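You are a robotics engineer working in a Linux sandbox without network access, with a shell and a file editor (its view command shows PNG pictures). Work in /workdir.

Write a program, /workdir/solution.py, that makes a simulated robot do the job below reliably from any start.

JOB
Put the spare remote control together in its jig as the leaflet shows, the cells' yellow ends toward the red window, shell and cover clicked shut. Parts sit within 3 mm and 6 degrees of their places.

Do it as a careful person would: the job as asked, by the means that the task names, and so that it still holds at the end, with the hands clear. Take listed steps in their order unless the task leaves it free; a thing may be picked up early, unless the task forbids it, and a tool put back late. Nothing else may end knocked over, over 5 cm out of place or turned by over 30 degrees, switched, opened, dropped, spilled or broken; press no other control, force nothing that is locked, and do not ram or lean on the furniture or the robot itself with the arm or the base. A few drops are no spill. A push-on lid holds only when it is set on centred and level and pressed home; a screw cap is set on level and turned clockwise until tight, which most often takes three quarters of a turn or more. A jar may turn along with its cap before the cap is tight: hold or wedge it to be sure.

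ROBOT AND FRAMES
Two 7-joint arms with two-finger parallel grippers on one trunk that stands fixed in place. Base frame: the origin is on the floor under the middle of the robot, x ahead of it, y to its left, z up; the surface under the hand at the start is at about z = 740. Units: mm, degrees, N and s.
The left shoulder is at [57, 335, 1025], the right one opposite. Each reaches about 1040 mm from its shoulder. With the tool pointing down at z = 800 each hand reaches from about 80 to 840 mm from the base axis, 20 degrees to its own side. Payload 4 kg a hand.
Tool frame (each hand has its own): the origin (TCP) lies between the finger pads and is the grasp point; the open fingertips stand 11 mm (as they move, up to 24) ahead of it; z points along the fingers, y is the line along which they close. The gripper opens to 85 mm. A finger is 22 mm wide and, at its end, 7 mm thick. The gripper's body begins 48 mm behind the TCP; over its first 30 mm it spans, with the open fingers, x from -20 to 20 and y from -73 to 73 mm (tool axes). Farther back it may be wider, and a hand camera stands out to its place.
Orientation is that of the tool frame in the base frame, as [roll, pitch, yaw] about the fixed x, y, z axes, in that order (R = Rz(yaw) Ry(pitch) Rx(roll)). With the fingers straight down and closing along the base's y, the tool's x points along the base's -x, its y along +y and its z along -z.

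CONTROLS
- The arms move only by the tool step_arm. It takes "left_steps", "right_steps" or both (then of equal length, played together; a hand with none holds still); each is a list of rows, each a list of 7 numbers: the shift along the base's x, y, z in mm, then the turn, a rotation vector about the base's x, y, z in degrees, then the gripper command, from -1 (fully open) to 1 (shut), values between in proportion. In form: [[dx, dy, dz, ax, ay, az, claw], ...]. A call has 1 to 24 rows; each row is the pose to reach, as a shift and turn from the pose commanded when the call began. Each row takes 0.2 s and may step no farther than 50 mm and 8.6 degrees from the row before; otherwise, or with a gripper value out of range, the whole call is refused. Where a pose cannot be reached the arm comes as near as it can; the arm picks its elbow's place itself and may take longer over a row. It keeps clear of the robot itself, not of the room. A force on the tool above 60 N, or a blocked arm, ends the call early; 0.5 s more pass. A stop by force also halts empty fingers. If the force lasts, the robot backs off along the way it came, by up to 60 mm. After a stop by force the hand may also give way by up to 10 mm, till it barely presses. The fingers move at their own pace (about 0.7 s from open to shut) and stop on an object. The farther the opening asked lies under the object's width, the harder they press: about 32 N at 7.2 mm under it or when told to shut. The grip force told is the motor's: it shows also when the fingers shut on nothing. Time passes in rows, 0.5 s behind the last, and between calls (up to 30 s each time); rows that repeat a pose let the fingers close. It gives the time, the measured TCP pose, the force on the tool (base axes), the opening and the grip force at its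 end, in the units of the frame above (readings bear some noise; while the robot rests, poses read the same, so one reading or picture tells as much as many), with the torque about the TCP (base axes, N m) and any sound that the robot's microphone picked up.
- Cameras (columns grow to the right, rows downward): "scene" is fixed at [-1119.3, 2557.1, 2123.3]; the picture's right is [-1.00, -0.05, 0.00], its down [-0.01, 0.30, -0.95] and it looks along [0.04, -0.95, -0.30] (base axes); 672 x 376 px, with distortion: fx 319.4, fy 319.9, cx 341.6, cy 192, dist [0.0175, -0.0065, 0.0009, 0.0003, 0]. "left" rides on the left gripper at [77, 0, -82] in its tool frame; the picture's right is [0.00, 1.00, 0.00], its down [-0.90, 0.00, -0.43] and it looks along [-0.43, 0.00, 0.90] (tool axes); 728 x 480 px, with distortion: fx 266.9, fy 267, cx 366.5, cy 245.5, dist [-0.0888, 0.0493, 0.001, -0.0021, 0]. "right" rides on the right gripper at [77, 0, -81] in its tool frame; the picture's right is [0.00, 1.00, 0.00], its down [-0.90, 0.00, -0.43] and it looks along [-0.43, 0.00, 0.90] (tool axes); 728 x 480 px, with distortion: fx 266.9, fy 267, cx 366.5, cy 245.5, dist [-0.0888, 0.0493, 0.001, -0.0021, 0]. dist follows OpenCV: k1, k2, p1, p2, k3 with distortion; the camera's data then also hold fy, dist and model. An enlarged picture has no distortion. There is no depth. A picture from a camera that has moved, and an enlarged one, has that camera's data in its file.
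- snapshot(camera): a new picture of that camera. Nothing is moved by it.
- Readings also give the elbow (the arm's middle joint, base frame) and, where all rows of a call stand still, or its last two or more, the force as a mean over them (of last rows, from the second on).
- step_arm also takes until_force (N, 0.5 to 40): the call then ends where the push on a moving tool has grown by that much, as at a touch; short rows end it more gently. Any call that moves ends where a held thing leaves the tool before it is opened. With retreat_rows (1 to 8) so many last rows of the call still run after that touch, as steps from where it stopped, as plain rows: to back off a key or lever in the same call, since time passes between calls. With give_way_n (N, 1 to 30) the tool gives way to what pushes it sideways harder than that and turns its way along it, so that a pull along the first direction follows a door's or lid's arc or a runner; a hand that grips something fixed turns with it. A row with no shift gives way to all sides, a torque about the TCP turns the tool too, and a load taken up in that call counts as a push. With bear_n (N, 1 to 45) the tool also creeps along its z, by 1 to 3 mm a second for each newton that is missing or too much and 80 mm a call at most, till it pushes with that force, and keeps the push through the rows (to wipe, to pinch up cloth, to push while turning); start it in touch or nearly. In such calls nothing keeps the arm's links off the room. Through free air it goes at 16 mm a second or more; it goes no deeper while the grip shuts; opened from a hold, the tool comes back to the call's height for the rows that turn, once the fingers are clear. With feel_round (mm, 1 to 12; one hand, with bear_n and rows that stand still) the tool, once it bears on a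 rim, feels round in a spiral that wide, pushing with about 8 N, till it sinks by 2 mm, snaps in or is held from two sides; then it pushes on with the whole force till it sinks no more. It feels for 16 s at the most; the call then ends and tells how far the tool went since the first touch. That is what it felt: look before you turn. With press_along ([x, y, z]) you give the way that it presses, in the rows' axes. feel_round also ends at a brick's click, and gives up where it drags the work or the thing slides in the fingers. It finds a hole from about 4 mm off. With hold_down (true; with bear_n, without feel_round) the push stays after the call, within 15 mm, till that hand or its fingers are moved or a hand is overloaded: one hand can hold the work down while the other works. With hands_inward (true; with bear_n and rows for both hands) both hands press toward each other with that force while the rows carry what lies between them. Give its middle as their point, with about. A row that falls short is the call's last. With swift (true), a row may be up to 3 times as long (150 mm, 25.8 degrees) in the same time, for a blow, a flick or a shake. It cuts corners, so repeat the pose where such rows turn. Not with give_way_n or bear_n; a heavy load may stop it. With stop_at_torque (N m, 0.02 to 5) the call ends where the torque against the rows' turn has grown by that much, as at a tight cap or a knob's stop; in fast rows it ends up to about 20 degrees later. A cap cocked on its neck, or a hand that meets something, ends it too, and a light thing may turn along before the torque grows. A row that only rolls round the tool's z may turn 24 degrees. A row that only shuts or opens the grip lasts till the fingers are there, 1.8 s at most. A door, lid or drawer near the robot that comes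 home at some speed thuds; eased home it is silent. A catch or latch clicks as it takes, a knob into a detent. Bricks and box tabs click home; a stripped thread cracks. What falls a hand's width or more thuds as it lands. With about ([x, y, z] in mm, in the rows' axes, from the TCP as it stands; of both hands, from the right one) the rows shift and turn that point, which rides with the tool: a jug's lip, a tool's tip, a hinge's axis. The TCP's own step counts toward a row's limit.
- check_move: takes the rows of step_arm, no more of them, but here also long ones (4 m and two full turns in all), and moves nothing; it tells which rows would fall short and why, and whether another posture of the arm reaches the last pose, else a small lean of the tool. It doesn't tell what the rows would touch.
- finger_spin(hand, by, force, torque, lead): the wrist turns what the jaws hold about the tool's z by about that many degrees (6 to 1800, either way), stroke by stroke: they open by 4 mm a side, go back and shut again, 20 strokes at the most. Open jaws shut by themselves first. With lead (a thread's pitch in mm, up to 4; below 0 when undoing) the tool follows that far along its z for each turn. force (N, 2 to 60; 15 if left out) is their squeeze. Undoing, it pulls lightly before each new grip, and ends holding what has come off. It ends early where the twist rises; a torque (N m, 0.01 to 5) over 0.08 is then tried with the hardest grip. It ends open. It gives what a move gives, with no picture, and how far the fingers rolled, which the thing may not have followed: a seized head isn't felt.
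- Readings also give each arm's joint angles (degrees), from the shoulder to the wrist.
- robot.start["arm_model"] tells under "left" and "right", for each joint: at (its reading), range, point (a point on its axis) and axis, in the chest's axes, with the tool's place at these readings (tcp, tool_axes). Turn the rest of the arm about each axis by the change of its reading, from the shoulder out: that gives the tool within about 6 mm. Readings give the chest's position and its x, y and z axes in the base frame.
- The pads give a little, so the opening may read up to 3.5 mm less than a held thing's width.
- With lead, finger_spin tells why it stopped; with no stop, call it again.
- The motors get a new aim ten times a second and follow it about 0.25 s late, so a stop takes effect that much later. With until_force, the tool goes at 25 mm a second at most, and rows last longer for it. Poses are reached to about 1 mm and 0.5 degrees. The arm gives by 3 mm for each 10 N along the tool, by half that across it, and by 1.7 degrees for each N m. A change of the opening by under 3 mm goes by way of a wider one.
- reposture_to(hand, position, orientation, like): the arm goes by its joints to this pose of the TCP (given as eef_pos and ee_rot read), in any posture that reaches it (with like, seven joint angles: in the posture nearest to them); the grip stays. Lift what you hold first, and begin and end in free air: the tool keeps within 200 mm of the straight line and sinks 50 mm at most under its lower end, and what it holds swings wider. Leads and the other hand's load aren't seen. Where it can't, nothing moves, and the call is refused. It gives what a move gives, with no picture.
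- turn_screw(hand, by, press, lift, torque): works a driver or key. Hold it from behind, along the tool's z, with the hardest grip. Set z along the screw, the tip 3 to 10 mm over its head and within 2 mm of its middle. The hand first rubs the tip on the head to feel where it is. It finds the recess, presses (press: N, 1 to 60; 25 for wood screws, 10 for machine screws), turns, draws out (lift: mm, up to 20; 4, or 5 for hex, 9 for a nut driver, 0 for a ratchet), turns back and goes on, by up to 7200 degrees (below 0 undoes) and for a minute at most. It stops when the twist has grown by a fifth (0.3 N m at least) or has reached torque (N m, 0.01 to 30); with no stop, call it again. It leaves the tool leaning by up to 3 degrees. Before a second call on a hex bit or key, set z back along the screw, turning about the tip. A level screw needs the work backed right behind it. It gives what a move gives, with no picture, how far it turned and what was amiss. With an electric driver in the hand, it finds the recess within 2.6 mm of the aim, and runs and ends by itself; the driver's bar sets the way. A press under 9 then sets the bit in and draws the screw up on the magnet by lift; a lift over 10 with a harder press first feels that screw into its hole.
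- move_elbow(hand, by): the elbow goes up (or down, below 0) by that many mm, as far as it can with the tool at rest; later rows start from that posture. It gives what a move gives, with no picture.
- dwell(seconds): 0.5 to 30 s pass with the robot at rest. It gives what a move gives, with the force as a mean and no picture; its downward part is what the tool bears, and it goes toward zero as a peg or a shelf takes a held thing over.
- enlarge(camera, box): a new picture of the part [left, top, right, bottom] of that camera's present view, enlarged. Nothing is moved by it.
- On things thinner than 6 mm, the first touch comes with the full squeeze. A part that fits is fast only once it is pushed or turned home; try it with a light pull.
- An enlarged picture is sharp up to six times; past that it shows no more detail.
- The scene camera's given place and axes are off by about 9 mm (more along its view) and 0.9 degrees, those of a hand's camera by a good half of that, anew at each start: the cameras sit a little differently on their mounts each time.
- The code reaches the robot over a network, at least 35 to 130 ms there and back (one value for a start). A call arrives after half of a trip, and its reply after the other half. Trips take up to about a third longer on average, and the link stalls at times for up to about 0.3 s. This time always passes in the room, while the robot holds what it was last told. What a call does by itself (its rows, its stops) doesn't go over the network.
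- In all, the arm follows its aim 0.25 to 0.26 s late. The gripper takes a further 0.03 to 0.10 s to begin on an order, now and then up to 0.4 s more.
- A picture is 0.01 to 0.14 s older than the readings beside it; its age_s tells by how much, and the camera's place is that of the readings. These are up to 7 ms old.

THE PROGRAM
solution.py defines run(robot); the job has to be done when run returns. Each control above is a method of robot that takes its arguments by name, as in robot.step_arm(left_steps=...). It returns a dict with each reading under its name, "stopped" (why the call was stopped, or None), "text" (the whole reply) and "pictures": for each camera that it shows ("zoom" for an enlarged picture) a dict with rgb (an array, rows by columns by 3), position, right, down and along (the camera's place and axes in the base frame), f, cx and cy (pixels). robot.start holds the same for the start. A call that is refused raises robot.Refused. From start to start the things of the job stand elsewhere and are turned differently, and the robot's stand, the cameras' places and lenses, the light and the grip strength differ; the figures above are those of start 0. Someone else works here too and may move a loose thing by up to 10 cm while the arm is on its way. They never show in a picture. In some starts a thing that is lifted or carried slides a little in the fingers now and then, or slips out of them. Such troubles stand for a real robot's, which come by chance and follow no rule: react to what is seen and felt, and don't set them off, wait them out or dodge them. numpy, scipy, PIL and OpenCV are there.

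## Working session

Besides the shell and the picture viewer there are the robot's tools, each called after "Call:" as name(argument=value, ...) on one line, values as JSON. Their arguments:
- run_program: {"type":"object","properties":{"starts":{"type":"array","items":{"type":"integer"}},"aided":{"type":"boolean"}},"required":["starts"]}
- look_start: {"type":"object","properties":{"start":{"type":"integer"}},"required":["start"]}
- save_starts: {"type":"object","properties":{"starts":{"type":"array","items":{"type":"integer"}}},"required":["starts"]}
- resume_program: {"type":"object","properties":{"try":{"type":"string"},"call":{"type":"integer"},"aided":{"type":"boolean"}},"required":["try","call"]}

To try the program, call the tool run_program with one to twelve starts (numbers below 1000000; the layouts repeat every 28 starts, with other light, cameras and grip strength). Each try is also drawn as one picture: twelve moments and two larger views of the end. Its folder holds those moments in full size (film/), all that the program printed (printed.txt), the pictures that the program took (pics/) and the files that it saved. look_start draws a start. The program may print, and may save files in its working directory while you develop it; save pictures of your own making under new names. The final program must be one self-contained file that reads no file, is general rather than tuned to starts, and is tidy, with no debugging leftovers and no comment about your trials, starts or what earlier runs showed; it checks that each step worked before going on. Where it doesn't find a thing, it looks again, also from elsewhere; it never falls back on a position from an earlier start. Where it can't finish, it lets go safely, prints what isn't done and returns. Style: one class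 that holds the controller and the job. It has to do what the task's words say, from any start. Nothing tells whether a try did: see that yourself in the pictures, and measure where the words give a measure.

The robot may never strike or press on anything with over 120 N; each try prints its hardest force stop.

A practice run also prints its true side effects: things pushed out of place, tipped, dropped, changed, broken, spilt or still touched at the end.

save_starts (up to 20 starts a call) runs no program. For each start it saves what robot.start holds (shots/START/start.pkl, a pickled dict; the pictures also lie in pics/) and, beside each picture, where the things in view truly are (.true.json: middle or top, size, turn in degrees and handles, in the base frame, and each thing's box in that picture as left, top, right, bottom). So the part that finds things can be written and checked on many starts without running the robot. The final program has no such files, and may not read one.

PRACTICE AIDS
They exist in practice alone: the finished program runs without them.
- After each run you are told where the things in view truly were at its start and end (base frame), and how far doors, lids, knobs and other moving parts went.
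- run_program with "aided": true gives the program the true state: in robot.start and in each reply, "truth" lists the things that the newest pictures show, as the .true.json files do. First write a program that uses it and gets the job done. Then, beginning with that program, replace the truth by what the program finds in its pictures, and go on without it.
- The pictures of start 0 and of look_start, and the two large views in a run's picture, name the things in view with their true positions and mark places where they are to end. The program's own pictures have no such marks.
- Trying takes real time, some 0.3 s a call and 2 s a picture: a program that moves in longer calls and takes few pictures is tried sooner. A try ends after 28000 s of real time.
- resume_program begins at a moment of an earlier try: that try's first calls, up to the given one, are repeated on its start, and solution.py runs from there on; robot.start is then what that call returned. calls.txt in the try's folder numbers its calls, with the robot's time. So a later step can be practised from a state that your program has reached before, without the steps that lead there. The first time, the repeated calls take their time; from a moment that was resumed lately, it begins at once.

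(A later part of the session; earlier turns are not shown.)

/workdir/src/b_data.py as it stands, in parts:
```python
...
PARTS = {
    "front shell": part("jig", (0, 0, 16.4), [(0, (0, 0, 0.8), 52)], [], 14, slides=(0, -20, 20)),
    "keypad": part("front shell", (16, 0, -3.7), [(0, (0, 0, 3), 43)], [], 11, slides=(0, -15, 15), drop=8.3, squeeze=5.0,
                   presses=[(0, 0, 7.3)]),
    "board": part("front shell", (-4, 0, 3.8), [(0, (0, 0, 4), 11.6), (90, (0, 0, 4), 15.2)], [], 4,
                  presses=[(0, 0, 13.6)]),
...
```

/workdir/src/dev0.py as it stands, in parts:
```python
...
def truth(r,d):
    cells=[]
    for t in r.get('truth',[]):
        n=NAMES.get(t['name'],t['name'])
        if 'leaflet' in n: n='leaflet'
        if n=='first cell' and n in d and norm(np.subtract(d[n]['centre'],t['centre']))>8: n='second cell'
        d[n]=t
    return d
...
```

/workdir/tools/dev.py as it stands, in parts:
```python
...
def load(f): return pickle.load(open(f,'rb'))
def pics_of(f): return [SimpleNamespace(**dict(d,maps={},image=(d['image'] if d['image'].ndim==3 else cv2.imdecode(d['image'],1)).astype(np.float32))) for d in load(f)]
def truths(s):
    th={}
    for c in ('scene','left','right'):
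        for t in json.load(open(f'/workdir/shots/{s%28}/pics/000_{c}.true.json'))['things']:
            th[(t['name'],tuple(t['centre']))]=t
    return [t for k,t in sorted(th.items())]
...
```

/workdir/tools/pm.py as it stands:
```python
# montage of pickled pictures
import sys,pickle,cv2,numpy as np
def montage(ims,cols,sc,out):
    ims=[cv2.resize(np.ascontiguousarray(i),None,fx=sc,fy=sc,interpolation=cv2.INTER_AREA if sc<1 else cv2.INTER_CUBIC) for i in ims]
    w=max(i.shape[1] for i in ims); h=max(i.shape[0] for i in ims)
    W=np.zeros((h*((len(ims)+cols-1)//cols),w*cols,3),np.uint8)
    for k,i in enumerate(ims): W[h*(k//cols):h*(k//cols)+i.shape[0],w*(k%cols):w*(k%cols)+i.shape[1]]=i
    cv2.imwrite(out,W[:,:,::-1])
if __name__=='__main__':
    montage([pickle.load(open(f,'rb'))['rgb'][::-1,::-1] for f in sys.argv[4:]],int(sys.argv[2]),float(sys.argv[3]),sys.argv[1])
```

```bash
cd /workdir; cat tools/dev.py tools/state.py; cat tmp/sv.py; cat tmp/cu.py; ls runs | tr '\n' ' '; ls tmp | tr '\n' ' '; cat runs/019_start1/notes.txt
```

```text
"""offline helpers that use the final-style sources"""
import sys,glob,pickle,json,os
sys.path.insert(0,'/workdir/tools')
from pm import montage
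for f in sorted(glob.glob('/workdir/src/[a-h]_*.py')): pass
_src=''.join(open(f).read() for f in sorted(glob.glob('/workdir/src/[a-h]_*.py')))
open('/workdir/tmp/_all.py','w').write(_src)
exec(compile(_src,'/workdir/tmp/_all.py','exec'))
np.set_printoptions(precision=2,suppress=True,linewidth=200)
def load(f): return pickle.load(open(f,'rb'))
def pics_of(f): return [SimpleNamespace(**dict(d,maps={},image=(d['image'] if d['image'].ndim==3 else cv2.imdecode(d['image'],1)).astype(np.float32))) for d in load(f)]
def truths(s):
    th={}
    for c in ('scene','left','right'):
        for t in json.load(open(f'/workdir/shots/{s%28}/pics/000_{c}.true.json'))['things']:
            th[(t['name'],tuple(t['centre']))]=t
    return [t for k,t in sorted(th.items())]
def offline(s):
    return RemoteAssembly(SimpleNamespace(start=load(f'/workdir/shots/{s%28}/start.pkl')))
def ortho(p,C,x0,x1,y0,y1,z,s=1):
    X,Y=np.meshgrid(np.arange(x1,x0,-1/s),np.arange(y1,y0,-1/s),indexing='ij')
    L=apply(inv(C),np.stack([X,Y,X*0+z],-1))
    uv=(L[...,:2]/np.maximum(L[...,2:],1)*p.f+p.centre).astype(np.float32)
    return cv2.remap(p.image,uv,None,cv2.INTER_LINEAR)

exec(open('/workdir/src/dev0.py').read())
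def show(T): return f"{T[:3,3]} ypr {Rotation.from_matrix(T[:3,:3]).as_euler('ZYX',degrees=True)}"
def setup(s,run='011',cal=True):
    D=f'/workdir/runs/{run}_start{s}/'; c=offline(s); c.mount=load(D+'mount.pkl'); c.D=D
    for h in HANDS: c.balance[h]=c.white_balance(cv2.imread(D+f'pics/000_{h}.png')[...,::-1])
    if cal: c.mount,c.jig=load(D+'cal.pkl')
    def pics(n):
        if not os.path.exists(D+n+'.pkl'): return []
        P=pics_of(D+n+'.pkl')
        if run=='011':
            for p in P: p.image=p.image*c.balance[p.hand]
        return P
    c.pics=pics
    return c
def draw(c,m,T,p,gamma=.6,covers=()):
    im=(255*np.clip(p.image/np.percentile(p.image,99.5),0,1)**gamma).astype(np.uint8).copy()
    for u in c.edges_in_view(m,T,p,c.camera(p),covers)[1]: cv2.circle(im,(int(u[0]*16),int(u[1]*16)),16,(255,0,255),-1,cv2.LINE_AA,4)
    return im
S11=(0,3,4,5,9,12,16,20,21,22,26,27)
ALL=[('011',s) for s in (0,3,5,9,20,21,22,26,27)]+[('012',s) for s in (1,4,10,12,16,19,23)]
def rect(c,p,T,xr,yr,z,s,gamma=0.6,grid=10,axes=(0,1,2),flatten=False):
    xs=np.arange(xr[0],xr[1],1/s); ys=np.arange(yr[1],yr[0],-1/s)
    X,Y=np.meshgrid(xs,ys); P=np.zeros(X.shape+(3,)); P[...,axes[0]]=X; P[...,axes[1]]=Y; P[...,axes[2]]=z
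    im=cv2.remap(p.image.astype(np.float32),c.project(p,apply(T,P)).astype(np.float32),None,cv2.INTER_CUBIC)
    if flatten: im=im/(cv2.GaussianBlur(im.mean(2),(0,0),8*s)[...,None]+5)
    im=(255*np.clip(im/np.percentile(im,99),0,1)**gamma).astype(np.uint8)
    for x in range(int(np.ceil(xr[0])),int(xr[1])+1):
        u=min(int(round((x-xr[0])*s)),im.shape[1]-1)
        if x%grid==0: cv2.putText(im,str(x),(u-8,22),0,0.35,(255,255,0)); im[::6,u]=(255,255,0)
        if s>=6: im[:8 if x%5==0 else 4,u]=(255,0,0)
    for y in range(int(np.ceil(yr[0])),int(yr[1])+1):
        v=min(int(round((yr[1]-y)*s)),im.shape[0]-1)
        if y%grid==0: cv2.putText(im,str(y),(10,v+4),0,0.35,(255,255,0)); im[v,::6]=(255,255,0)
        if s>=6: im[v,:8 if y%5==0 else 4]=(255,0,0)
    return im
def report(m,cases,R=4,minlen=4):
    """cases: (c,T,pics); per-line offsets"""
    rows={}
    ids=np.concatenate([[i]*max(1,int(norm(np.subtract(b,a))/2.5)) for i,(a,b) in enumerate(m.lines)])
    for c,T,pics in cases:
        for p in pics:
            C=c.camera(p); X,uv,t=c.edges_in_view(m,T,p,C,())
            if len(X)==0: continue
            F=c.facing(m,T,C[:3,3]); idx=norm(apply(inv(F),X)[:,None]-m.points,axis=2).argmin(1)
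            n,q,w=c.find_edges(p,uv,t,R); off=((q-uv)*n).sum(1)
            J=np.stack([((c.project(p,apply(T,X+F[:3,:3]@e*.01))-uv)*n).sum(1)/.01 for e in np.eye(3)],1)
            for a,b,o,d in zip(ids[idx],J,off,w): rows.setdefault(a,[]).append(np.r_[b,o,d])
    for a in sorted(rows):
        l=np.array(m.lines[a],float)
        if norm(l[1]-l[0])<minlen: continue
        A=np.array(rows[a]); J,o,w0=A[:,:3],A[:,3],A[:,4]; d=np.zeros(3)
        for k in range(8):
            w=w0/(1+((o-J@d)/(1 if k>1 else 3))**2); d=np.linalg.solve((J.T*w)@J+np.eye(3)*3,(J.T*w)@o)
        print('  ',' '.join(f'{u:g}' if u==v else f'{u:g}..{v:g}' for u,v in l.T.round(1)),'->',d.round(1),'n',len(o),'w %.1f'%w.mean())
# usage: state.py run_no tag  -> python literal with saved states, keyed by the start's left hand position
import sys,glob,pickle,base64,zlib,numpy as np
out={}
for run in sys.argv[2:]:
  for D in glob.glob(f'/workdir/runs/{run}_start*/'):
    s=int(D.split('start')[1][:-1]); fs=sorted(glob.glob(D+f'*_{sys.argv[1]}.st'))
    if not fs: continue
    st=pickle.load(open(fs[0],'rb'))
    out[s]={k:st[k] for k in('things','mount','table','bench_end')}
print('STATES=pickle.loads(__import__("zlib").decompress(__import__("base64").b64decode(%r)))'%base64.b64encode(zlib.compress(pickle.dumps(out))))
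print('''def restore(c):
    P=np.array([t['centre'] for t in c.robot.start['truth']])
    st=min(STATES.values(),key=lambda st:sum(norm(P[:,:2]-p[:2,3],axis=1).min() for p in st['things'].values()))
    for k,v in st.items(): setattr(c,k,v)
    for h in ('right','left'): c.repose(h,c.rest_pose(h))
''')
exec(open('tools/dev.py').read())
import time
from multiprocessing import Pool
cv2.setNumThreads(1)
def err(n,pose,T):
    best=None
    for k in ([n] if 'cell' not in n else ['first cell','second cell']):
        if k not in T: return None
        t=T[k]; m=MODELS[n]
        d=apply(pose,m.middle)-t['centre']; dy=(heading(pose[:3,0])-t['yaw']+180)%360-180
        if n in('window','cover'): dy=(dy+90)%180-90
        if n=='leaflet': d=d*[1,1,0]
        e=np.r_[d,dy,tilt_of(pose)-t['tilt']]
        if best is None or norm(e[:3])<norm(best[:3]): best=e
    return best
def one(a):
    run,s=a; t0=time.time()
    c=setup(s,run); P=c.pics('survey'); T=load(c.D+'truth.pkl')
    for p in P: c.note_bench(p)
    found={'jig':c.jig['left']}; o=f'{s:2d} {np.array(c.bench)-found["jig"][1,3]}'; bad=''
    for n in list(MODELS)[1:]:
        r=c.search(n,P,found,*( (found['jig'][:3,3],300) if n=='leaflet' else (found['front shell'][:3,3],100) if n=='keypad mat' else ()))
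        if not r: bad+=f'\n    {n} none'; continue
        if n=='keypad mat': r[0].pose=min((r[0].pose@frame(yaw=t) for t in (0,180)),key=lambda p:apply(inv(p),found['front shell'][:3,3])[1])
        found[n]=r[0].pose; e=err(n,r[0].pose,T)
        if n=='spring': o+=f' {r[0].colours:.2f}/{r[0].quality:.2f}'
        if e is not None and (norm(e[:3])>(8 if n!='leaflet' else 12) or abs(e[3])>5): bad+=f'\n    {n} {e} '+' '.join(f'{x.colours:.2f}/{x.quality:.2f}:{norm(err(n,x.pose,T)[:2]):.0f}' for x in r)
    pickle.dump(found,open(c.D+'found.pkl','wb'))
    return o+' %.0fs'%(time.time()-t0)+bad
if __name__=='__main__':
    with Pool(2) as p:
        for o in p.imap(one,ALL): print(o,flush=True)
exec(open('tools/dev.py').read())
import time
from multiprocessing import Pool
cv2.setNumThreads(1)
exec('def err'+open('tmp/sv.py').read().split('def err')[1].split('def one')[0])
NS=sys.argv[1:] or list(MODELS)[4:]
def one(a):
    run,s=a; t0=time.time()
    c=setup(s,run); T=load(c.D+'truth.pkl'); T2=load(c.D+'truth_end.pkl'); found=load(c.D+'found.pkl'); out={}; c.bench=(-700,900)
    for n in NS:
        P=c.pics(n)
        if not P or n not in T: continue
        others={k:tpose(k,t) for k,t in T2.items() if k in MODELS and k!=n and k!='leaflet'}
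        t0=time.time()
        r=c.search(n,P,others,np.array(T[n]['centre']),25,1)
        moved=norm(np.subtract(T[n]['centre'],T2[n]['centre']))>5
        out[n]=(r[0] if r else None,err(n,r[0].pose,T) if r else None,moved,time.time()-t0)
    return out
if __name__=='__main__':
    with Pool(2) as p: R=p.map(one,ALL)
    pickle.dump(R,open('tmp/cu.pkl','wb'))
    for n in NS:
        E=np.array([np.r_[o[n][1],o[n][0].colours,o[n][0].quality,o[n][3]] for o in R if n in o and o[n][0] and not o[n][2]])
        print(n,len(E),'med',np.median(E,0),'mad',(1.48*np.median(abs(E-np.median(E,0)),0))[:5])
        for (run,s),o in zip(ALL,R):
            if n in o:
                f,e,m,t=o[n]
                if m or not f or (abs(e-np.median(E,0)[:5])>(1.2,1.2,1.2,2,2.5)).any() or f.score<0.6: print('     ',s,'MOVED' if m else '',e.round(1) if f else None,'%.2f %.2f'%(f.colours,f.quality) if f else '')
003_start0 004_start0 005_start0 006_start1 007_start1 007_start6 008_start1 009_start1 010_start12 010_start2 010_start3 010_start4 010_start5 010_start8 011_start0 011_start12 011_start16 011_start20 011_start21 011_start22 011_start26 011_start27 011_start3 011_start4 011_start5 011_start9 012_start1 012_start10 012_start12 012_start15 012_start16 012_start19 012_start23 012_start4 013_start15 014_start2 015_start1 015_start13 015_start24 015_start9 016_start1 017_start1 017_start13 017_start9 018_start1 019_start1 019_start13 019_start24 019_start9 Tbs.npy _all.py a.png a.py b.png c.png cal.py cu.pkl cu.py dl.npy dr.npy e1.py j.py m0.png m1.png pl.py states.py sv.py 7 seen front shell 1.2 0.89 [0.1 -0.3 -0.1 -0.2 0.0]
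7 plan front shell left 0.0 52 68 True
10 hover front shell [-0.4 -0.0 0.6 0.7 0.1 0.1] 0.93
13 grip front shell [0.8 0.0 -0.2 -0.1 0.1 0.0] 52.0
15 held front shell [-0.6 0.1 1.0 1.0 0.1 -0.0] 0.89 52.0
17 held front shell [-0.0 0.0 0.1 0.4 0.0 0.0] 0.83 52.0
20 down front shell [0.0 0] [-0.2 0.4 16.1] True [-0.3 -0.4 0.7 -0.0 0.2 -0.1] [-1.1 0.1 0.2]
27 set front shell [0.1 0.1 0.2 -0.0 -0.0 -0.1] 0.94 truth [-0.0 -0.2 0.0 -0.0 0.0]
33 seen keypad 1.3 0.87 [0.0 0.2 -0.3 -0.1 0.0]
33 plan keypad left 0.0 43 59 True
36 hover keypad [-0.3 -0.1 0.3 -0.0 0.1 0.0] 1.00
39 grip keypad [0.6 0.9 -0.3 0.1 -0.0 0.0] 42.6
41 held keypad [-1.2 0.8 0.7 0.1 0.2 -0.1] 0.95 42.6
43 held keypad [-0.1 0.1 0.1 0.2 0.0 0.0] 1.00 42.6
46 down keypad [0.0 0] [0.9 0.5 13.2] False [-0.3 0.7 9.4 0.2 0.0 0.1] [-0.3 0.4 -1.0]
50 trim [-1.0 -0.0 9.9 0.3 1.0 0.1] [0.1 -0.2 -0.8]
57 set keypad [0.2 0.4 0.7 0.5 0.0 0.0] 0.99 truth [0.0 0.3 -0.7 -0.2 0.0]
60 press keypad 8.0 -0.3 [0.1 0.0 0.4]
66 set keypad [0.4 0.9 0.5 0.3 -0.0 0.2] 0.99 truth [-1.0 0.3 -0.7 -0.2 0.0]
72 seen board 0.9 0.90 [-0.5 -0.2 -0.2 -0.5 4.0]
72 plan board left 5.0 11.6 27.6 True
75 hover board [0.1 0.2 0.3 -0.3 -0.2 0.0] 0.94
78 grip board [-1.1 0.7 -0.2 -0.1 0.1 -0.0] 11.9
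80 held board [0.3 0.7 0.8 0.1 -0.2 -0.1] 0.93 11.9
82 held board [-0.0 0.3 1.0 0.0 1.2 -0.3] 0.88 11.9
85 down board [0.0 0] [-0.4 0.0 6.2] True [-0.2 0.3 1.4 0.1 0.6 -0.1] [-0.2 0.2 0.0]
92 set board [0.0 0.4 1.3 0.9 -0.4 0.5] 0.84 truth [0.1 -0.2 -0.0 -0.2 0.0]
95 press board 8.0 0.1 [0.2 0.2 0.3]
101 set board [0.2 0.9 1.4 1.1 0.7 0.0] 0.87 truth [-0.9 -0.2 -0.0 -0.2 0.0]
108 seen window 1.0 0.69 [0.3 -0.8 -0.5 -179.6 0.0]
108 plan window right 0.0 4.8 20.8 True
110 hover window [0.4 -0.2 0.0 0.1 -1.0 -0.4] 0.64
113 grip window [-0.1 0.3 0.0 0.2 0.1 -0.1] 4.9
115 held window [-0.4 -0.1 1.7 1.6 0.1 -0.4] 0.72 4.9
118 held window [-0.0 0.0 0.0 0.2 -0.2 -0.0] 0.60 4.9
122 down window [0.0 0] [-0.1 -0.0 7.3] False [-0.7 0.9 0.0 0.7 -0.1 0.2] [-0.5 -1.0 2.8]
129 set window [-0.4 1.5 -0.3 0.2 -0.6 -0.2] 0.75 truth [-1.2 -0.2 0.2 179.8 0.0]
132 press window 8.0 -0.8 [-0.2 0.0 1.6]
139 set window [-0.3 0.9 -0.6 -0.3 -0.3 0.4] 0.68 truth [-1.2 -0.2 0.2 179.8 0.0]
145 seen back shell 0.8 0.84 [0.2 0.9 -0.5 -0.2 0.0]
145 plan back shell right 5.0 52 68 True
148 hover back shell [0.8 -0.1 -0.4 0.1 0.3 -0.1] 0.89
151 grip back shell [-1.0 -0.3 -0.5 0.0 -0.1 -0.2] 51.9
153 held back shell [-0.4 -0.1 0.6 0.2 0.2 0.1] 0.78 51.9
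157 held back shell [-0.2 0.0 0.4 0.1 -0.6 0.0] 0.82 51.9
160 down back shell [0.0 0] [0.7 -0.9 18.6] True [-0.5 -0.2 2.9 0.2 0.2 -0.0] [0.4 -0.7 0.0]
163 down back shell [1.0 0] [0.7 -0.0 17.9] True [0.6 -0.0 1.2 -0.1 -0.3 0.2] [0.7 2.8 0.0]
170 set back shell [0.5 -0.3 0.4 1.2 0.2 0.3] 0.86 truth [0.1 0.8 0.3 -0.2 0.0]
173 press back shell 3 -0.3 [-0.2 0.0 1.2]
174 press back shell 35.0 -0.8 [-6.3 -5.4 27.0]
177 press back shell 3 -0.3 [0.1 0.5 0.9]
178 press back shell 35.0 -0.4 [-1.4 -0.4 4.1]
185 set back shell [-0.1 0.8 0.7 1.5 0.5 0.2] 0.84 truth [0.1 -0.2 0.3 -0.2 0.0]
192 seen spring 0.9 0.81 [0.1 1.2 0.3 0.1 0.0]
192 plan spring right 0.0 4.9 20.9 True
195 hover spring [-0.3 0.2 0.0 -0.1 -0.0 0.0] 0.57
198 grip spring [0.1 0.2 0.2 0.1 0.0 0.2] 5.8
200 held spring [-0.1 0.1 0.3 -0.5 0.2 -0.7] 0.61 5.8
202 held spring [-0.1 -0.1 0.1 -0.2 -0.2 -0.2] 0.41 5.3
205 down spring [1.5 0] [1.7 -0.2 17.6] False [1.8 -0.9 8.4 -0.2 0.0 -0.2] [-0.1 0.2 -0.2]
206 aside [-0.1 -0.2 9.1 -0.2 -0.1 -0.2] [0.8 -2.1 -1.3]
215 set spring [0.4 -0.2 -0.6 0.2 -0.3 1.5] 0.79 truth [-0.1 2.2 0.4 -2.0 0.0]
221 seen first cell 0.9 0.89 [-0.0 -0.4 0.9 0.6 0.0]
221 plan first cell right 0.0 14 30 True
227 hover first cell [0.2 0.1 -0.2 -0.0 0.3 0.3] 0.67
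230 grip first cell [-0.2 0.7 -0.2 0.2 -0.2 0.2] 14.3
232 held first cell [0.2 0.6 0.2 0.0 -1.0 -0.1] 0.59 14.3
236 held first cell [-0.2 0.2 0.7 -0.0 1.7 -0.1] 0.87 14.3
242 down first cell [0.0 0] [-0.0 0.5 19.8] False [0.5 0.7 6.1 0.4 -0.3 -0.0] [0.2 0.0 0.0]
244 trim [0.1 -0.0 5.9 0.6 -0.4 -0.0] [-0.4 -0.1 0.1]
254 set first cell [0.3 0.0 -0.0 0.0 -0.1 -0.2] 0.96 truth [153.7 128.3 24.7 166.0 3.0]
257 press first cell 8.0 -0.5 [-0.3 0.9 1.3]
263 set first cell [0.1 -0.3 0.5 -0.0 0.1 -0.2] 0.91 truth [153.7 128.3 24.7 166.0 3.0]
270 seen second cell 1.0 0.80 [-0.4 -0.8 0.1 0.2 0.0]
270 plan second cell right 0.0 14 30 True
275 hover second cell [-0.2 -0.1 -0.0 0.0 -0.8 -0.0] 0.86
278 grip second cell [0.2 0.4 -0.1 -0.2 -0.2 0.1] 14.0
280 held second cell [-0.0 -0.7 0.5 -0.0 -0.4 -0.2] 0.73 14.0
284 held second cell [0.5 -0.1 0.8 -0.0 -1.1 0.2] 0.78 14.0
287 down second cell [0.0 0] [-0.2 0.1 18.5] True [-0.3 1.1 13.9 -0.1 -0.0 0.1] [0.9 -1.0 0.7]
291 down second cell [1.0 0] [0.8 -0.2 19.8] False [1.2 -0.4 8.1 1.4 -0.5 0.1] [0.0 -0.4 0.3]
295 trim [1.1 -0.7 8.8 1.4 0.5 0.1] [0.6 0.1 0.5]
304 set second cell [0.5 -0.4 0.2 0.0 -1.2 0.2] 0.96 truth [0.1 1.3 -0.3 -0.0 15.0]
306 press second cell 8.0 -0.6 [0.2 0.4 0.7]
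312 set second cell [0.3 -0.4 0.6 0.0 -0.2 -0.3] 0.92 truth [0.1 1.3 -0.3 -0.0 11.0]
320 seen cover 1.0 0.80 [-0.0 -0.9 0.1 -179.9 0.0]
320 plan cover right 0.0 52 68 True
323 hover cover [-0.5 0.1 -0.1 -0.1 -0.4 0.0] 0.99
326 grip cover [0.3 -0.2 -0.0 0.2 -0.0 -0.1] 52.0
328 held cover [-0.4 0.2 -0.6 -0.5 -1.7 0.7] 0.77 52.0
330 held cover [0.1 0.0 -0.1 -0.2 0.2 0.2] 0.69 52.0
333 down cover [0.0 0] [0.2 0.6 8.7] True [0.6 -0.3 0.3 0.1 -0.4 0.1] [-0.1 0.3 1.4]
342 set cover [-0.0 -1.0 -1.0 -2.2 0.0 -0.8] 0.83 truth [0.9 -0.1 0.5 -179.0 0.0]
344 press cover 3 -0.4 [0.8 -0.5 0.5]
345 press cover 35.0 -1.0 [-9.0 7.3 31.2]
351 set cover [0.5 -0.6 -1.0 -2.5 0.2 -0.9] 0.82 truth [0.9 0.9 0.5 -179.0 0.0]
```

View /workdir/start0/pics/000_left.png

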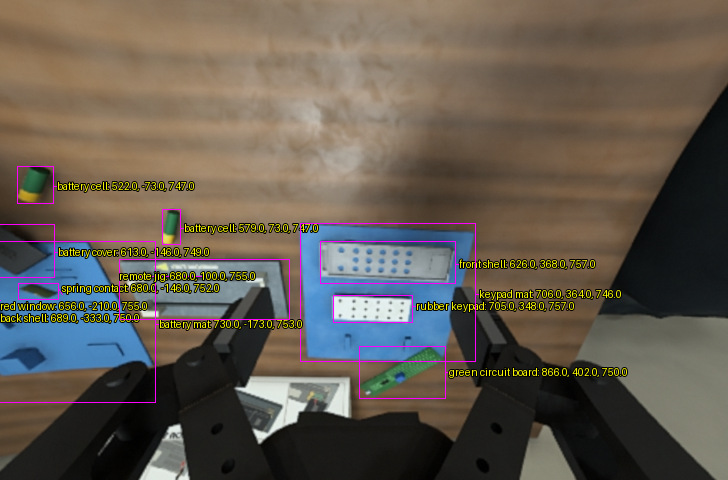

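```bash
cd /workdir; export OMP_NUM_THREADS=1; cat > tmp/lay.py <<'E'
exec(open('tools/dev.py').read())
for s in range(28):
    T={}
    for t in truths(s): truth({'truth':[t]},T)
    o=f'{s:2d} '
    for n in ['jig']+list(PARTS):
        if n in T:
            t=T[n]; o+=f"{n[:2]+n[-1]}:{t['centre'][0]:.0f},{t['centre'][1]:.0f},{t['centre'][2]-740:.0f}/{t['yaw']:.0f} "
    print(o)
E
python3 tmp/lay.py; cat runs/019_start9/notes.txt | tail -12; cat runs/019_start24/notes.txt | sed -n 15,32p
```

```text
 0 jig:680,100,15/-90 frl:626,368,17/-93 ked:705,348,17/-93 bod:866,402,10/-49 wiw:656,-210,15/-89 bal:689,-333,10/5 spg:680,-146,12/-37 fil:522,-73,7/-42 sel:579,73,7/-27 cor:613,-146,9/120 
 1 jig:580,50,15/-90 frl:540,330,17/-90 ked:620,314,17/-90 bod:760,391,11/-60 wiw:545,-265,15/-90 bal:741,-305,15/65 spg:503,-132,12/-109 fil:437,-21,7/104 sel:714,-51,7/17 cor:569,-119,9/83 
 2 jig:630,0,15/-90 frl:584,271,17/-85 ked:665,263,17/-85 bod:785,315,16/-179 wiw:595,-315,15/-90 bal:781,-488,10/1 spg:546,-102,7/53 fil:563,-376,12/10 sel:768,-97,7/-56 cor:470,-264,4/-1 
 3 jig:680,50,15/-90 frl:614,312,17/-71 ked:695,323,17/-71 bod:777,457,16/57 wiw:652,-267,15/-90 bal:821,-302,19/140 spg:539,-183,7/-21 fil:519,65,7/55 sel:573,37,7/111 cor:651,-339,6/13 
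 4 frl:671,421,17/-89 ked:751,406,17/-89 bod:857,473,17/99 wiw:704,-154,15/-86 bal:856,-108,19/-86 spg:566,31,7/-157 fil:576,-103,7/5 sel:654,-62,12/-22 cor:598,-278,4/77 
 5 jig:680,0,15/-90 frl:609,298,17/-101 ked:685,267,17/-101 bod:758,248,20/70 wiw:645,-315,15/-90 bal:891,-286,13/-7 spg:546,-121,7/-27 fil:593,-226,12/4 sel:817,20,7/60 cor:499,-369,4/-128 
 6 jig:630,0,15/-90 frl:590,280,17/-90 ked:670,264,17/-90 bod:817,326,14/27 wiw:595,-315,15/-90 bal:714,-209,19/-143 spg:489,-202,7/111 fil:517,-149,7/121 sel:581,-516,7/53 cor:507,-398,4/97 
 7 jig:630,0,15/-90 frl:582,320,17/-93 ked:661,300,17/-93 bod:744,108,10/72 wiw:595,-315,15/-90 bal:750,-280,19/-90 spg:517,-136,7/-29 fil:461,-304,7/-54 sel:716,-149,10/-82 cor:531,-384,6/-63 
 8 jig:630,-50,15/-90 frl:578,224,17/-87 ked:659,213,17/-87 bod:759,105,14/-89 wiw:595,-365,15/-90 bal:532,-145,13/84 fil:472,-97,7/-89 sel:482,-364,7/-132 cor:695,-473,6/168 
 9 jig:580,0,15/-90 frl:528,259,17/-89 ked:609,245,17/-89 bod:688,262,20/-89 wiw:557,-329,15/-87 bal:783,-297,14/180 spg:702,-82,7/8 fil:645,-251,12/178 sel:680,22,7/-172 cor:634,-400,10/-92 
10 jig:680,100,15/-90 frl:622,393,17/-94 ked:701,372,17/-94 bod:755,257,11/-3 wiw:645,-215,15/-90 bal:800,-180,19/-90 fil:515,-165,7/67 sel:605,-255,12/-84 cor:681,-442,4/-48 
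11 jig:680,50,15/-90 frl:631,351,17/-84 ked:712,345,17/-84 bod:790,369,20/-84 wiw:632,-270,15/-87 bal:751,-200,18/-169 spg:584,-21,7/-108 fil:590,-49,7/22 sel:812,-24,7/101 cor:601,-379,6/-143 
12 jig:680,100,15/-90 frl:640,397,17/-88 ked:721,384,17/-88 bod:864,448,15/19 wiw:657,-207,15/-92 bal:905,-218,13/-64 spg:636,-87,12/-175 fil:535,-140,7/-15 sel:680,-311,10/112 cor:505,-270,4/41 
13 jig:580,-50,15/-90 frl:540,230,17/-90 ked:620,214,17/-90 bod:762,282,11/122 wiw:545,-350,15/-90 bal:699,-315,19/-90 spg:476,-52,7/23 fil:414,-362,7/146 sel:715,17,7/14 cor:630,-290,9/-85 
14 jig:630,-50,15/-90 frl:560,302,17/-107 ked:632,263,17/-107 bod:781,301,16/167 wiw:596,-371,15/-89 bal:612,-600,10/173 fil:468,-272,7/-112 sel:775,-345,12/-85 cor:770,-202,6/-36 
15 jig:680,50,15/-90 frl:640,330,17/-90 ked:720,314,17/-90 bod:556,214,7/-84 wiw:638,-274,15/-88 bal:760,-166,19/143 spg:525,-296,7/1 fil:584,-67,7/-33 sel:611,-482,7/130 cor:745,-382,6/54 
16 jig:580,100,15/-90 frl:527,437,17/-99 ked:604,409,17/-99 bod:737,456,12/67 wiw:545,-215,15/-90 bal:700,-180,19/-90 spg:709,-20,7/153 fil:477,-337,7/84 sel:569,-128,12/-78 cor:771,-209,6/0 
17 jig:580,100,15/-90 frl:540,392,17/-81 ked:621,389,17/-81 bod:769,456,10/119 wiw:545,-215,15/-90 bal:663,-142,18/171 spg:543,-304,11/21 fil:463,-139,7/-132 sel:700,128,7/-74 cor:733,-17,4/-75 
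18 jig:630,0,15/-90 frl:590,280,17/-90 ked:670,264,17/-90 bod:812,329,11/-41 wiw:610,-350,15/-88 bal:753,57,10/-76 spg:590,-378,12/79 fil:654,-302,12/13 sel:691,-224,12/132 cor:459,-307,4/-173 
19 jig:680,50,15/-90 frl:619,366,17/-98 ked:696,339,17/-98 bod:763,364,19/80 wiw:645,-265,15/-90 bal:752,-177,19/-24 spg:673,-383,7/-16 fil:546,-200,7/-142 sel:575,-331,9/-161 cor:818,-3,4/95 
20 jig:680,-50,15/-90 frl:625,218,17/-86 ked:706,207,17/-86 bod:840,310,11/179 wiw:645,-365,15/-90 bal:805,-38,10/-91 spg:498,-289,7/37 fil:623,-430,12/-31 sel:632,-193,7/-176 cor:721,-231,11/138 
21 jig:730,50,15/-90 frl:665,347,17/-94 ked:744,326,17/-94 bod:824,416,17/-105 wiw:695,-265,15/-90 bal:781,-205,17/4 spg:648,-304,12/37 fil:527,-214,7/-35 sel:787,-376,7/-172 cor:688,-370,7/73 
22 jig:630,0,15/-90 frl:586,291,17/-78 ked:668,292,17/-78 bod:786,401,11/115 wiw:595,-315,15/-90 bal:740,-227,18/-85 spg:435,-358,7/-38 fil:582,-269,12/168 sel:677,-394,12/117 cor:918,-392,4/-64 
23 jig:630,150,15/-90 frl:585,470,17/-104 ked:660,436,17/-104 bod:738,373,20/-127 wiw:595,-165,15/-90 bal:805,-177,15/-52 spg:683,2,9/-30 fil:555,-279,7/-61 sel:741,-22,12/-2 cor:520,-22,6/137 
24 jig:580,50,15/-90 frl:520,314,17/-89 ked:600,300,17/-89 bod:659,405,12/-3 wiw:525,-279,15/-89 bal:645,-213,18/-175 spg:645,-103,7/-89 fil:646,-404,7/140 sel:687,-48,7/143 cor:458,-207,7/-177 
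25 jig:630,50,15/-90 frl:581,339,17/-97 ked:659,314,17/-97 bod:783,324,12/-12 wiw:596,-265,15/-95 bal:816,-284,15/-59 spg:458,-118,7/-123 fil:484,-261,7/67 sel:619,-78,7/-8 cor:681,-385,6/-168 
26 jig:630,150,15/-90 frl:590,430,17/-90 ked:670,414,17/-90 bod:501,460,7/-92 wiw:595,-165,15/-90 bal:661,-273,14/128 spg:512,37,7/86 fil:534,145,7/119 sel:809,-24,10/-42 cor:454,-237,4/6 
27 jig:580,-50,15/-90 frl:540,255,17/-93 ked:619,236,17/-93 bod:776,276,10/61 wiw:544,-375,15/-88 bal:594,-513,12/-149 spg:895,-367,7/120 fil:423,-249,7/-122 sel:452,-150,7/12 cor:681,-273,12/-16 
82 held board [-0.0 0.0 0.3 0.0 -0.2 -0.2] 0.90 11.9
84 held board [0.5 -0.1 0.3 0.1 0.8 -0.0] 0.87 11.9
87 down board [0.0 0] [-1.0 0.2 4.9] True [-0.3 -0.4 1.3 -0.1 0.3 -0.0] [-0.7 0.3 0.3]
94 set board [-0.2 -0.2 0.8 0.5 -0.3 0.1] 0.94 truth [0.8 0.3 -0.0 -0.1 0.0]
97 press board 8.0 0.1 [-0.5 -0.1 0.6]
103 set board [-0.1 0.1 1.1 0.3 -0.1 0.1] 0.94 truth [0.8 0.3 -0.0 -0.1 0.0]
110 seen window 1.0 0.73 [0.0 -0.0 -0.6 -179.6 0.0]
110 plan window right 0.0 4.8 20.8 True
112 hover window [-0.1 0.1 0.3 0.1 -0.4 -0.0] 0.74
115 grip window [0.4 0.1 -0.3 0.1 -0.1 0.0] 5.4
117 held window [0.1 -0.3 1.2 0.5 -0.6 -0.0] 0.76 4.6
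120 held window [0.2 -0.1 0.1 -0.4 0.1 0.2] 0.60 0.2
46 down keypad [0.0 0] [-0.1 -0.3 13.0] False [0.3 0.1 9.2 -0.1 0.1 -0.1] [0.3 -0.8 0.0]
50 trim [-0.3 -0.8 9.1 -0.7 0.9 -0.1] [-0.2 -0.2 0.0]
57 set keypad [-0.0 0.2 1.0 0.4 0.1 0.2] 0.98 truth [-0.5 -0.2 -0.7 -0.1 0.0]
60 press keypad 8.0 -0.2 [-0.1 0.0 1.8]
66 set keypad [0.1 0.3 1.4 0.7 0.0 0.2] 0.87 truth [-0.5 -0.2 -0.7 -0.1 0.0]
72 seen board 0.9 0.90 [-0.0 -0.3 0.7 0.4 0.0]
72 plan board left 0.0 11.6 27.6 True
75 hover board [0.1 0.2 -0.1 0.0 -0.1 -0.0] 0.91
78 grip board [0.3 -0.2 -0.2 -0.1 -0.1 -0.2] 12.3
80 held board [-0.1 0.2 -0.1 0.0 -0.0 -0.0] 0.87 12.3
83 held board [-0.3 -0.5 2.2 -0.2 1.4 0.5] 0.79 12.3
86 down board [0.0 0] [-0.5 -0.5 6.0] True [-0.6 0.0 3.1 0.2 0.1 0.0] [0.3 0.4 -0.5]
89 down board [1.0 0] [1.6 0.4 5.3] True [1.5 0.3 2.8 0.2 0.1 0.0] [-1.0 -0.1 1.2]
92 down board [-1.0 0] [-0.7 -0.2 6.6] True [-0.8 -0.7 2.9 -0.2 -0.0 -0.1] [0.3 -0.6 -0.4]
95 down board [0.0 1] [-0.7 0.4 5.7] True [-0.5 0.3 3.0 -0.2 -0.0 0.0] [-0.3 0.1 -0.1]
98 down board [0.0 -1] [0.4 -0.2 6.4] True [0.3 -0.3 3.1 0.3 -0.0 0.0] [0.3 -0.2 0.4]
101 down board [2.0 0] [1.0 -0.1 6.2] True [1.6 0.4 2.9 -0.2 -0.0 0.0] [-1.4 -0.4 0.2]
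104 down board [-2.0 0] [-2.3 -0.7 6.1] True [-2.5 -0.3 4.5 0.2 0.4 0.1] [0.0 0.3 -0.3]
```

```bash
cd /workdir; ls runs/019_start1 | head -50; ls runs/019_start1/film; cat runs/019_start1/log.txt | sed -n 1,40p | cut -c1-220
```

```text
0007_close_front_shell.pkl
0007_close_front_shell.st
0015_held_front_shell.pkl
0015_held_front_shell.st
0017_held_front_shell.pkl
0017_held_front_shell.st
0027_set_front_shell.pkl
0027_set_front_shell.st
0033_close_keypad.pkl
0033_close_keypad.st
0041_held_keypad.pkl
0041_held_keypad.st
0043_held_keypad.pkl
0043_held_keypad.st
0057_set_keypad.pkl
0057_set_keypad.st
0066_set_keypad.pkl
0066_set_keypad.st
0072_close_board.pkl
0072_close_board.st
0080_held_board.pkl
0080_held_board.st
0082_held_board.pkl
0082_held_board.st
0092_set_board.pkl
0092_set_board.st
0101_set_board.pkl
0101_set_board.st
0108_close_window.pkl
0108_close_window.st
0115_held_window.pkl
0115_held_window.st
0118_held_window.pkl
0118_held_window.st
0129_set_window.pkl
0129_set_window.st
0139_set_window.pkl
0139_set_window.st
0145_close_back_shell.pkl
0145_close_back_shell.st
0153_held_back_shell.pkl
0153_held_back_shell.st
0157_held_back_shell.pkl
0157_held_back_shell.st
0170_set_back_shell.pkl
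0170_set_back_shell.st
0185_set_back_shell.pkl
0185_set_back_shell.st
0192_close_spring.pkl
0192_close_spring.st
00_0s.png
01_40s.png
02_75s.png
03_99s.png
04_122s.png
05_158s.png
06_210s.png
07_276s.png
08_355s.png
09_444s.png
10_577s.png
11_710s.png
1 t2 repo r 0 P 359.4 -446.3 939.8 R -179.8 0.2 89.8 g 85.5 F -1 0 -1 J -23 10 -2 117 1 53 110 E 125 -362 1438  
2 t14 repo l 0 P 360.0 444.8 940.5 R -179.9 0.2 89.7 g 85.3 F -0 -0 -1 J -19 10 3 117 -1 53 -68 E 125 360 1437  
3 t17 step l 6 P 535.4 320.1 817.6 R 180.0 -0.1 59.8 g 85.3 F 0 1 1 J -3 38 -6 98 6 43 -66 E 318 349 1357  
4 enlarge
5 t24 repo l 0 P 534.7 319.8 818.0 R -179.7 0.1 -41.9 g 85.3 F 0 0 1 J 1 38 -1 99 1 43 40 E 317 334 1358  
6 t25 step l 1 P 531.8 336.3 818.5 R 179.9 -0.3 -40.2 g 85.3 F -1 0 -1 J -2 38 -1 99 0 43 41 E 316 343 1357  
7 enlarge
## seen front shell 1.2 0.89 [0.1 -0.3 -0.1 -0.2 0.0]
## plan front shell left 0.0 52 68 True
8 t33 repo l 0 P 531.9 335.8 818.0 R 179.7 0.2 91.3 g 85.3 F 0 0 -1 J 1 38 2 100 -2 42 -88 E 320 333 1357  
9 t34 step l 1 P 541.0 329.2 810.4 R -179.3 -0.2 89.8 g 68.2 F -0 -1 -0 J 2 40 2 97 -2 44 -88 E 328 327 1347  
10 enlarge
## hover front shell [-0.4 -0.0 0.6 0.7 0.1 0.1] 0.93
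11 t36 step l 9 P 540.5 330.2 775.9 R -179.3 -0.2 89.8 g 68.2 F 1 -0 0 J 2 43 3 98 -2 39 -88 E 349 326 1331 {'until_force': 6} 
12 t38 step l 3 P 540.3 330.5 774.8 R -179.3 -0.2 89.8 g 68.2 F -0 0 -0 J 2 43 3 98 -2 39 -88 E 349 326 1331  
13 t40 step l 5 P 540.4 330.5 775.0 R -179.3 -0.2 89.8 g 52.0 F 0 0 1 J 2 43 3 98 -2 39 -88 E 349 326 1331  
## grip front shell [0.8 0.0 -0.2 -0.1 0.1 0.0] 52.0
14 t41 step l 4 P 540.5 330.3 811.1 R -179.3 -0.2 89.8 g 52.0 F 0 0 -1 J 1 40 2 97 -1 44 -89 E 331 329 1350  
15 enlarge
## held front shell [-0.6 0.1 1.0 1.0 0.1 -0.0] 0.89 52.0
16 t44 step l 7 P 581.3 51.2 801.4 R -179.2 0.1 89.9 g 52.0 F -0 0 -0 J 29 52 3 71 -3 57 -115 E 355 176 1284  
17 enlarge
## held front shell [-0.0 0.0 0.1 0.4 0.0 0.0] 0.83 52.0
18 t46 step l 3 P 581.0 50.1 793.5 R -178.7 0.2 89.9 g 52.0 F 1 1 -0 J 29 53 3 71 -4 57 -115 E 356 173 1279  
19 t47 step l 3 P 580.8 50.3 793.2 R -178.7 0.2 89.9 g 52.0 F -0 -0 -1 J 29 53 3 71 -4 57 -115 E 356 173 1279  
20 t50 step l 13 P 580.0 50.3 777.8 R -178.8 -0.2 89.9 g 52.0 F -1 0 0 J 30 54 3 72 -4 56 -115 E 360 165 1270 {'until_force': 4} stopped in row 13 (left hand): the force on the tool changed by as muc
## down front shell [0.0 0] [-0.2 0.4 16.1] True [-0.3 -0.4 0.7 -0.0 0.2 -0.1] [-1.1 0.1 0.2]
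21 t52 step l 4 P 580.0 50.3 777.7 R -178.8 -0.2 89.9 g 57.8 F 0 -0 0 J 30 54 3 72 -4 56 -115 E 360 165 1270  
22 t53 step l 4 P 580.2 49.4 813.3 R -178.9 -0.2 89.9 g 57.8 F 1 -0 0 J 30 51 4 70 -4 60 -116 E 346 171 1287  
23 t55 step l 1 P 580.6 38.4 821.6 R 179.8 0.3 91.7 g 85.2 F -2 -1 -0 J 31 50 4 70 -4 59 -118 E 340 166 1292  
24 enlarge
25 t60 repo l 0 P 581.1 37.8 821.9 R 179.9 -0.2 -8.4 g 85.2 F 0 -0 -1 J 28 51 -1 70 1 59 -22 E 348 180 1292  
26 t61 step l 1 P 568.3 50.3 821.7 R 179.8 -0.3 -8.4 g 85.2 F 1 1 0 J 28 49 -1 75 1 56 -21 E 342 186 1302  
27 enlarge
## set front shell [0.1 0.1 0.2 -0.0 -0.0 -0.1] 0.94 truth [-0.0 -0.2 0.0 -0.0 0.0]
28 t67 repo l 0 P 567.9 50.5 822.1 R 179.6 0.2 91.9 g 85.2 F 0 -0 -0 J 30 48 3 75 -2 56 -119 E 334 175 1302  
29 t69 step l 6 P 624.3 305.1 818.3 R -179.9 0.1 118.5 g 85.2 F -0 1 1 J 6 47 7 78 -7 55 -116 E 369 302 1309  
30 enlarge
31 t75 repo l 0 P 623.5 304.8 818.1 R -179.9 0.2 18.4 g 85.2 F -1 2 -0 J 2 47 -0 78 0 55 -21 E 366 320 1307  
32 t76 step l 1 P 610.6 310.7 818.8 R -180.0 0.1 18.4 g 85.2 F 1 -0 1 J 2 46 -0 82 0 53 -20 E 362 323 1318  
```

```bash
cd /workdir; for s in 1 13 24; do echo == $s; grep -n -A1 "heard" runs/019_start$s/log.txt | sed -E 's/ R [-0-9. ]+ g/ g/; s/ J [-0-9 ]+ E [-0-9 ]+//; s/stopped in row.*as muc//' | cut -c1-150 | grep -v '^--'; done; cat runs/019_start1/calls.txt | sed -n 158,166p | cut -c1-200; ls runs/019_start1 | grep -v '^0'
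```

```text
== 1
209:163 t325 step r 14 P 580.0 18.3 791.0 g 51.9 F 1 3 0{'until_force': 4} stopped in row 14 (right hand): the force on the tool changed by as mu hear
210-## down back shell [1.0 0] [0.7 -0.0 17.9] True [0.6 -0.0 1.2 -0.1 -0.3 0.2] [0.7 2.8 0.0]
328:257 t530 step l 17 P 590.0 107.4 803.5 g 0.0 F -0 1 1{'until_force': 8.0}  heard: snap
329-## press first cell 8.0 -0.5 [-0.3 0.9 1.3]
378:296 t602 step r 4 P 571.3 105.9 802.7 g 19.9 F -0 0 1heard: pop
379-297 t604 step r 4 P 571.7 106.3 836.2 g 19.9 F 1 0 -0
389:306 t626 step l 17 P 572.6 108.3 803.4 g 0.0 F 0 0 1{'until_force': 8.0}  heard: snap
390-## press second cell 8.0 -0.6 [0.2 0.4 0.7]
424:333 t673 step r 8 P 579.9 108.8 799.2 g 52.0 F -0 0 1{'until_force': 4}  heard: snap
425-## down cover [0.0 0] [0.2 0.6 8.7] True [0.6 -0.3 0.3 0.1 -0.4 0.1] [-0.1 0.3 1.4]
== 13
213:168 t341 step r 14 P 579.5 -59.4 789.1 g 51.9 F 0 1 0{'until_force': 4} stopped in row 14 (right hand): the force on the tool changed by as mu hea
214-## down back shell [0.0 0] [-0.4 -0.1 17.6] True [-0.2 0.5 1.1 0.1 -0.2 0.1] [0.4 0.6 0.5]
326:256 t521 step r 17 P 588.8 7.6 803.5 g 0.0 F -0 -2 1{'until_force': 8.0} stopped in row 17 (right hand): the force on the tool changed by as mu he
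327-## press first cell 8.0 -0.5 [-0.1 -1.9 1.2]
378:297 t614 step l 17 P 571.4 7.2 803.4 g 0.1 F 1 0 1{'until_force': 8.0}  heard: snap
379-## press second cell 8.0 -0.6 [0.6 0.2 1.4]
421:330 t674 step r 8 P 579.6 9.2 797.8 g 52.0 F 1 -0 4{'until_force': 4}  heard: snap
422-## down cover [-1.0 0] [-1.2 -0.1 9.0] False [-1.4 0.3 -0.0 0.1 -0.8 -0.2] [1.0 -0.1 4.0]
== 24
250:195 t366 step r 11 P 581.4 50.1 807.2 g 0.2 F -8 -6 30{'until_force': 35.0}  heard: snap
251-## press back shell 35.0 -0.2 [-8.3 -6.1 29.8]
252:196 t368 step r 5 P 580.3 50.2 831.3 g 0.2 F 1 0 -1heard: pop
253-197 t369 step r 2 P 579.2 -10.1 832.8 g 0.2 F -0 -0 1
256:199 t375 step r 11 P 580.8 -10.2 806.5 g 0.2 F -9 -7 31{'until_force': 35.0}  heard: snap
257-## press back shell 35.0 -0.9 [-9.0 -7.2 31.2]
258:200 t377 step r 5 P 578.0 -8.6 832.4 g 0.2 F 0 1 0heard: pop
259-201 t378 step r 2 P 582.8 57.8 838.3 g 85.3 F -1 0 0
350:273 t516 step l 17 P 588.8 107.0 804.9 g 0.0 F 0 1 2{'until_force': 8.0}  heard: snap
351-## press first cell 8.0 0.9 [0.0 1.1 2.1]
394:307 t578 step r 4 P 569.7 105.6 803.3 g 19.9 F 1 -0 1heard: pop
395-308 t580 step r 4 P 570.6 106.4 839.3 g 20.1 F -1 -0 1
406:318 t609 step l 17 P 570.6 106.6 805.0 g 0.3 F -0 -1 2{'until_force': 8.0}  heard: snap
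407-## press second cell 8.0 1.0 [-0.5 -0.7 1.7]
483:378 t714 step l 13 P 580.7 108.4 808.6 g 0.1 F -0 -1 2{'until_force': 35.0}  heard: snap
484-## press cover 35.0 1.3 [-0.1 -1.2 2.2]
158 314.4 s step_arm
159 315.6 s step_arm
160 319.1 s step_arm
161 320.4 s step_arm
162 321.6 s step_arm
163 325.0 s step_arm
164 326.6 s step_arm
165 327.9 s step_arm
166 328.8 s step_arm
calls.txt
film
film.png
log.txt
notes.txt
pics
printed.txt
solution.py
```

```bash
cd /workdir; python3 - <<'E'
import json,pickle
s=pickle.load(open('shots/0/start.pkl','rb'))
print([k for k in s])
for t in json.load(open('shots/0/pics/000_left.true.json'))['things']: print({k:v for k,v in t.items() if k!='box'})
E
tail -n 6 runs/019_start9/log.txt | cut -c1-250
```

```text
['stopped', 'text', 'time_s', 'left_eef_pos', 'left_ee_rot', 'left_force', 'left_wrist_torque', 'left_finger_gap', 'left_finger_force', 'left_joint angles', 'left_elbow', 'right_eef_pos', 'right_ee_rot', 'right_force', 'right_wrist_torque', 'right_finger_gap', 'right_finger_force', 'right_joint angles', 'right_elbow', 'chest position', 'chest axes', 'pictures', 'arm_model']
{'name': 'front shell', 'centre': [626.0, 368.0, 757.0], 'size': [180.0, 52.0, 8.0], 'yaw': -93.0, 'tilt': 0, 'foot_top_z': [753.0, 760.0]}
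{'name': 'rubber keypad', 'centre': [705.0, 348.0, 757.0], 'size': [115.0, 43.0, 8.0], 'yaw': -93.0, 'tilt': 0, 'foot_top_z': [753.0, 760.0]}
{'name': 'green circuit board', 'centre': [866.0, 402.0, 750.0], 'size': [165.0, 45.0, 14.0], 'yaw': -49.0, 'tilt': 3, 'foot_top_z': [740.0, 761.0]}
{'name': 'red window', 'centre': [656.0, -210.0, 755.0], 'size': [5.0, 30.0, 21.0], 'yaw': -89.0, 'tilt': 0, 'foot_top_z': [745.0, 766.0]}
{'name': 'spring contact', 'centre': [680.0, -146.0, 752.0], 'size': [5.0, 31.0, 14.0], 'yaw': -37.0, 'tilt': 0, 'foot_top_z': [745.0, 758.0]}
{'name': 'back shell', 'centre': [689.0, -333.0, 750.0], 'size': [180.0, 52.0, 20.0], 'yaw': 5.0, 'tilt': 0, 'foot_top_z': [740.0, 759.0]}
{'name': 'battery cell', 'centre': [522.0, -73.0, 747.0], 'size': [50.0, 14.0, 14.0], 'yaw': -42.0, 'tilt': 0, 'foot_top_z': [740.0, 754.0]}
{'name': 'battery cell', 'centre': [579.0, 73.0, 747.0], 'size': [50.0, 14.0, 14.0], 'yaw': -27.0, 'tilt': 0, 'foot_top_z': [740.0, 754.0]}
{'name': 'battery cover', 'centre': [613.0, -146.0, 749.0], 'size': [60.0, 52.0, 7.0], 'yaw': 120.0, 'tilt': 0, 'foot_top_z': [745.0, 752.0]}
{'name': 'keypad mat', 'centre': [706.0, 364.0, 746.0], 'size': [240.0, 250.0, 13.0], 'yaw': -93.0, 'tilt': 0, 'foot_top_z': [740.0, 753.0]}
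{'name': 'battery mat', 'centre': [730.0, -173.0, 753.0], 'size': [240.0, 250.0, 26.0], 'yaw': -89.0, 'tilt': 0, 'foot_top_z': [740.0, 766.0]}
{'name': 'remote jig', 'centre': [680.0, 100.0, 755.0], 'size': [236.0, 100.0, 30.0], 'yaw': -90.0, 'tilt': 0, 'foot_top_z': [740.0, 770.0]}
## held window [0.1 -0.3 1.2 0.5 -0.6 -0.0] 0.76 4.6
118 t225 repo r 0 P 556.4 -329.0 815.0 R -178.9 0.2 157.1 g 4.6 F -0 -1 -1 J -1 41 -3 94 4 46 153 E 335 -343 1342  
119 t227 step r 6 P 580.6 -85.2 809.9 R 179.8 -0.4 179.9 g 0.2 F -0 0 0 J 21 50 -8 75 6 56 150 E 361 -220 1295  
120 enlarge
## held window [0.2 -0.1 0.1 -0.4 0.1 0.2] 0.60 0.2
121 t228 step r 3 P 580.4 -85.4 809.9 R 179.6 -0.4 179.8 g 0.2 F 1 -0 0 J 21 50 -8 76 6 55 150 E 362 -219 1297  stopped in row 1 (right hand): the held thing left the tool; the comma
```

```bash
cd /workdir; export OMP_NUM_THREADS=1; cat > tmp/a.py <<'E'
exec(open('tools/dev.py').read())
ims=[]
for f in ['runs/019_start1/*close_cover.pkl','runs/019_start13/*close_cover.pkl','runs/019_start1/*close_window.pkl']:
    for p in pics_of(glob.glob(f)[0]):
        ims.append((255*np.clip(p.image/np.percentile(p.image,99),0,1)**.5).astype(np.uint8))
im=np.vstack([np.hstack([cv2.resize(i,(600,396)) for i in ims[k:k+2]]) for k in (0,2,4)])
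cv2.imwrite('tmp/a.png',im[...,::-1])
E
python3 tmp/a.py; grep -n "press board" runs/019_start24/notes.txt
```

```text
34:114 press board 8.0 1.9 [-0.4 0.0 0.4]
```

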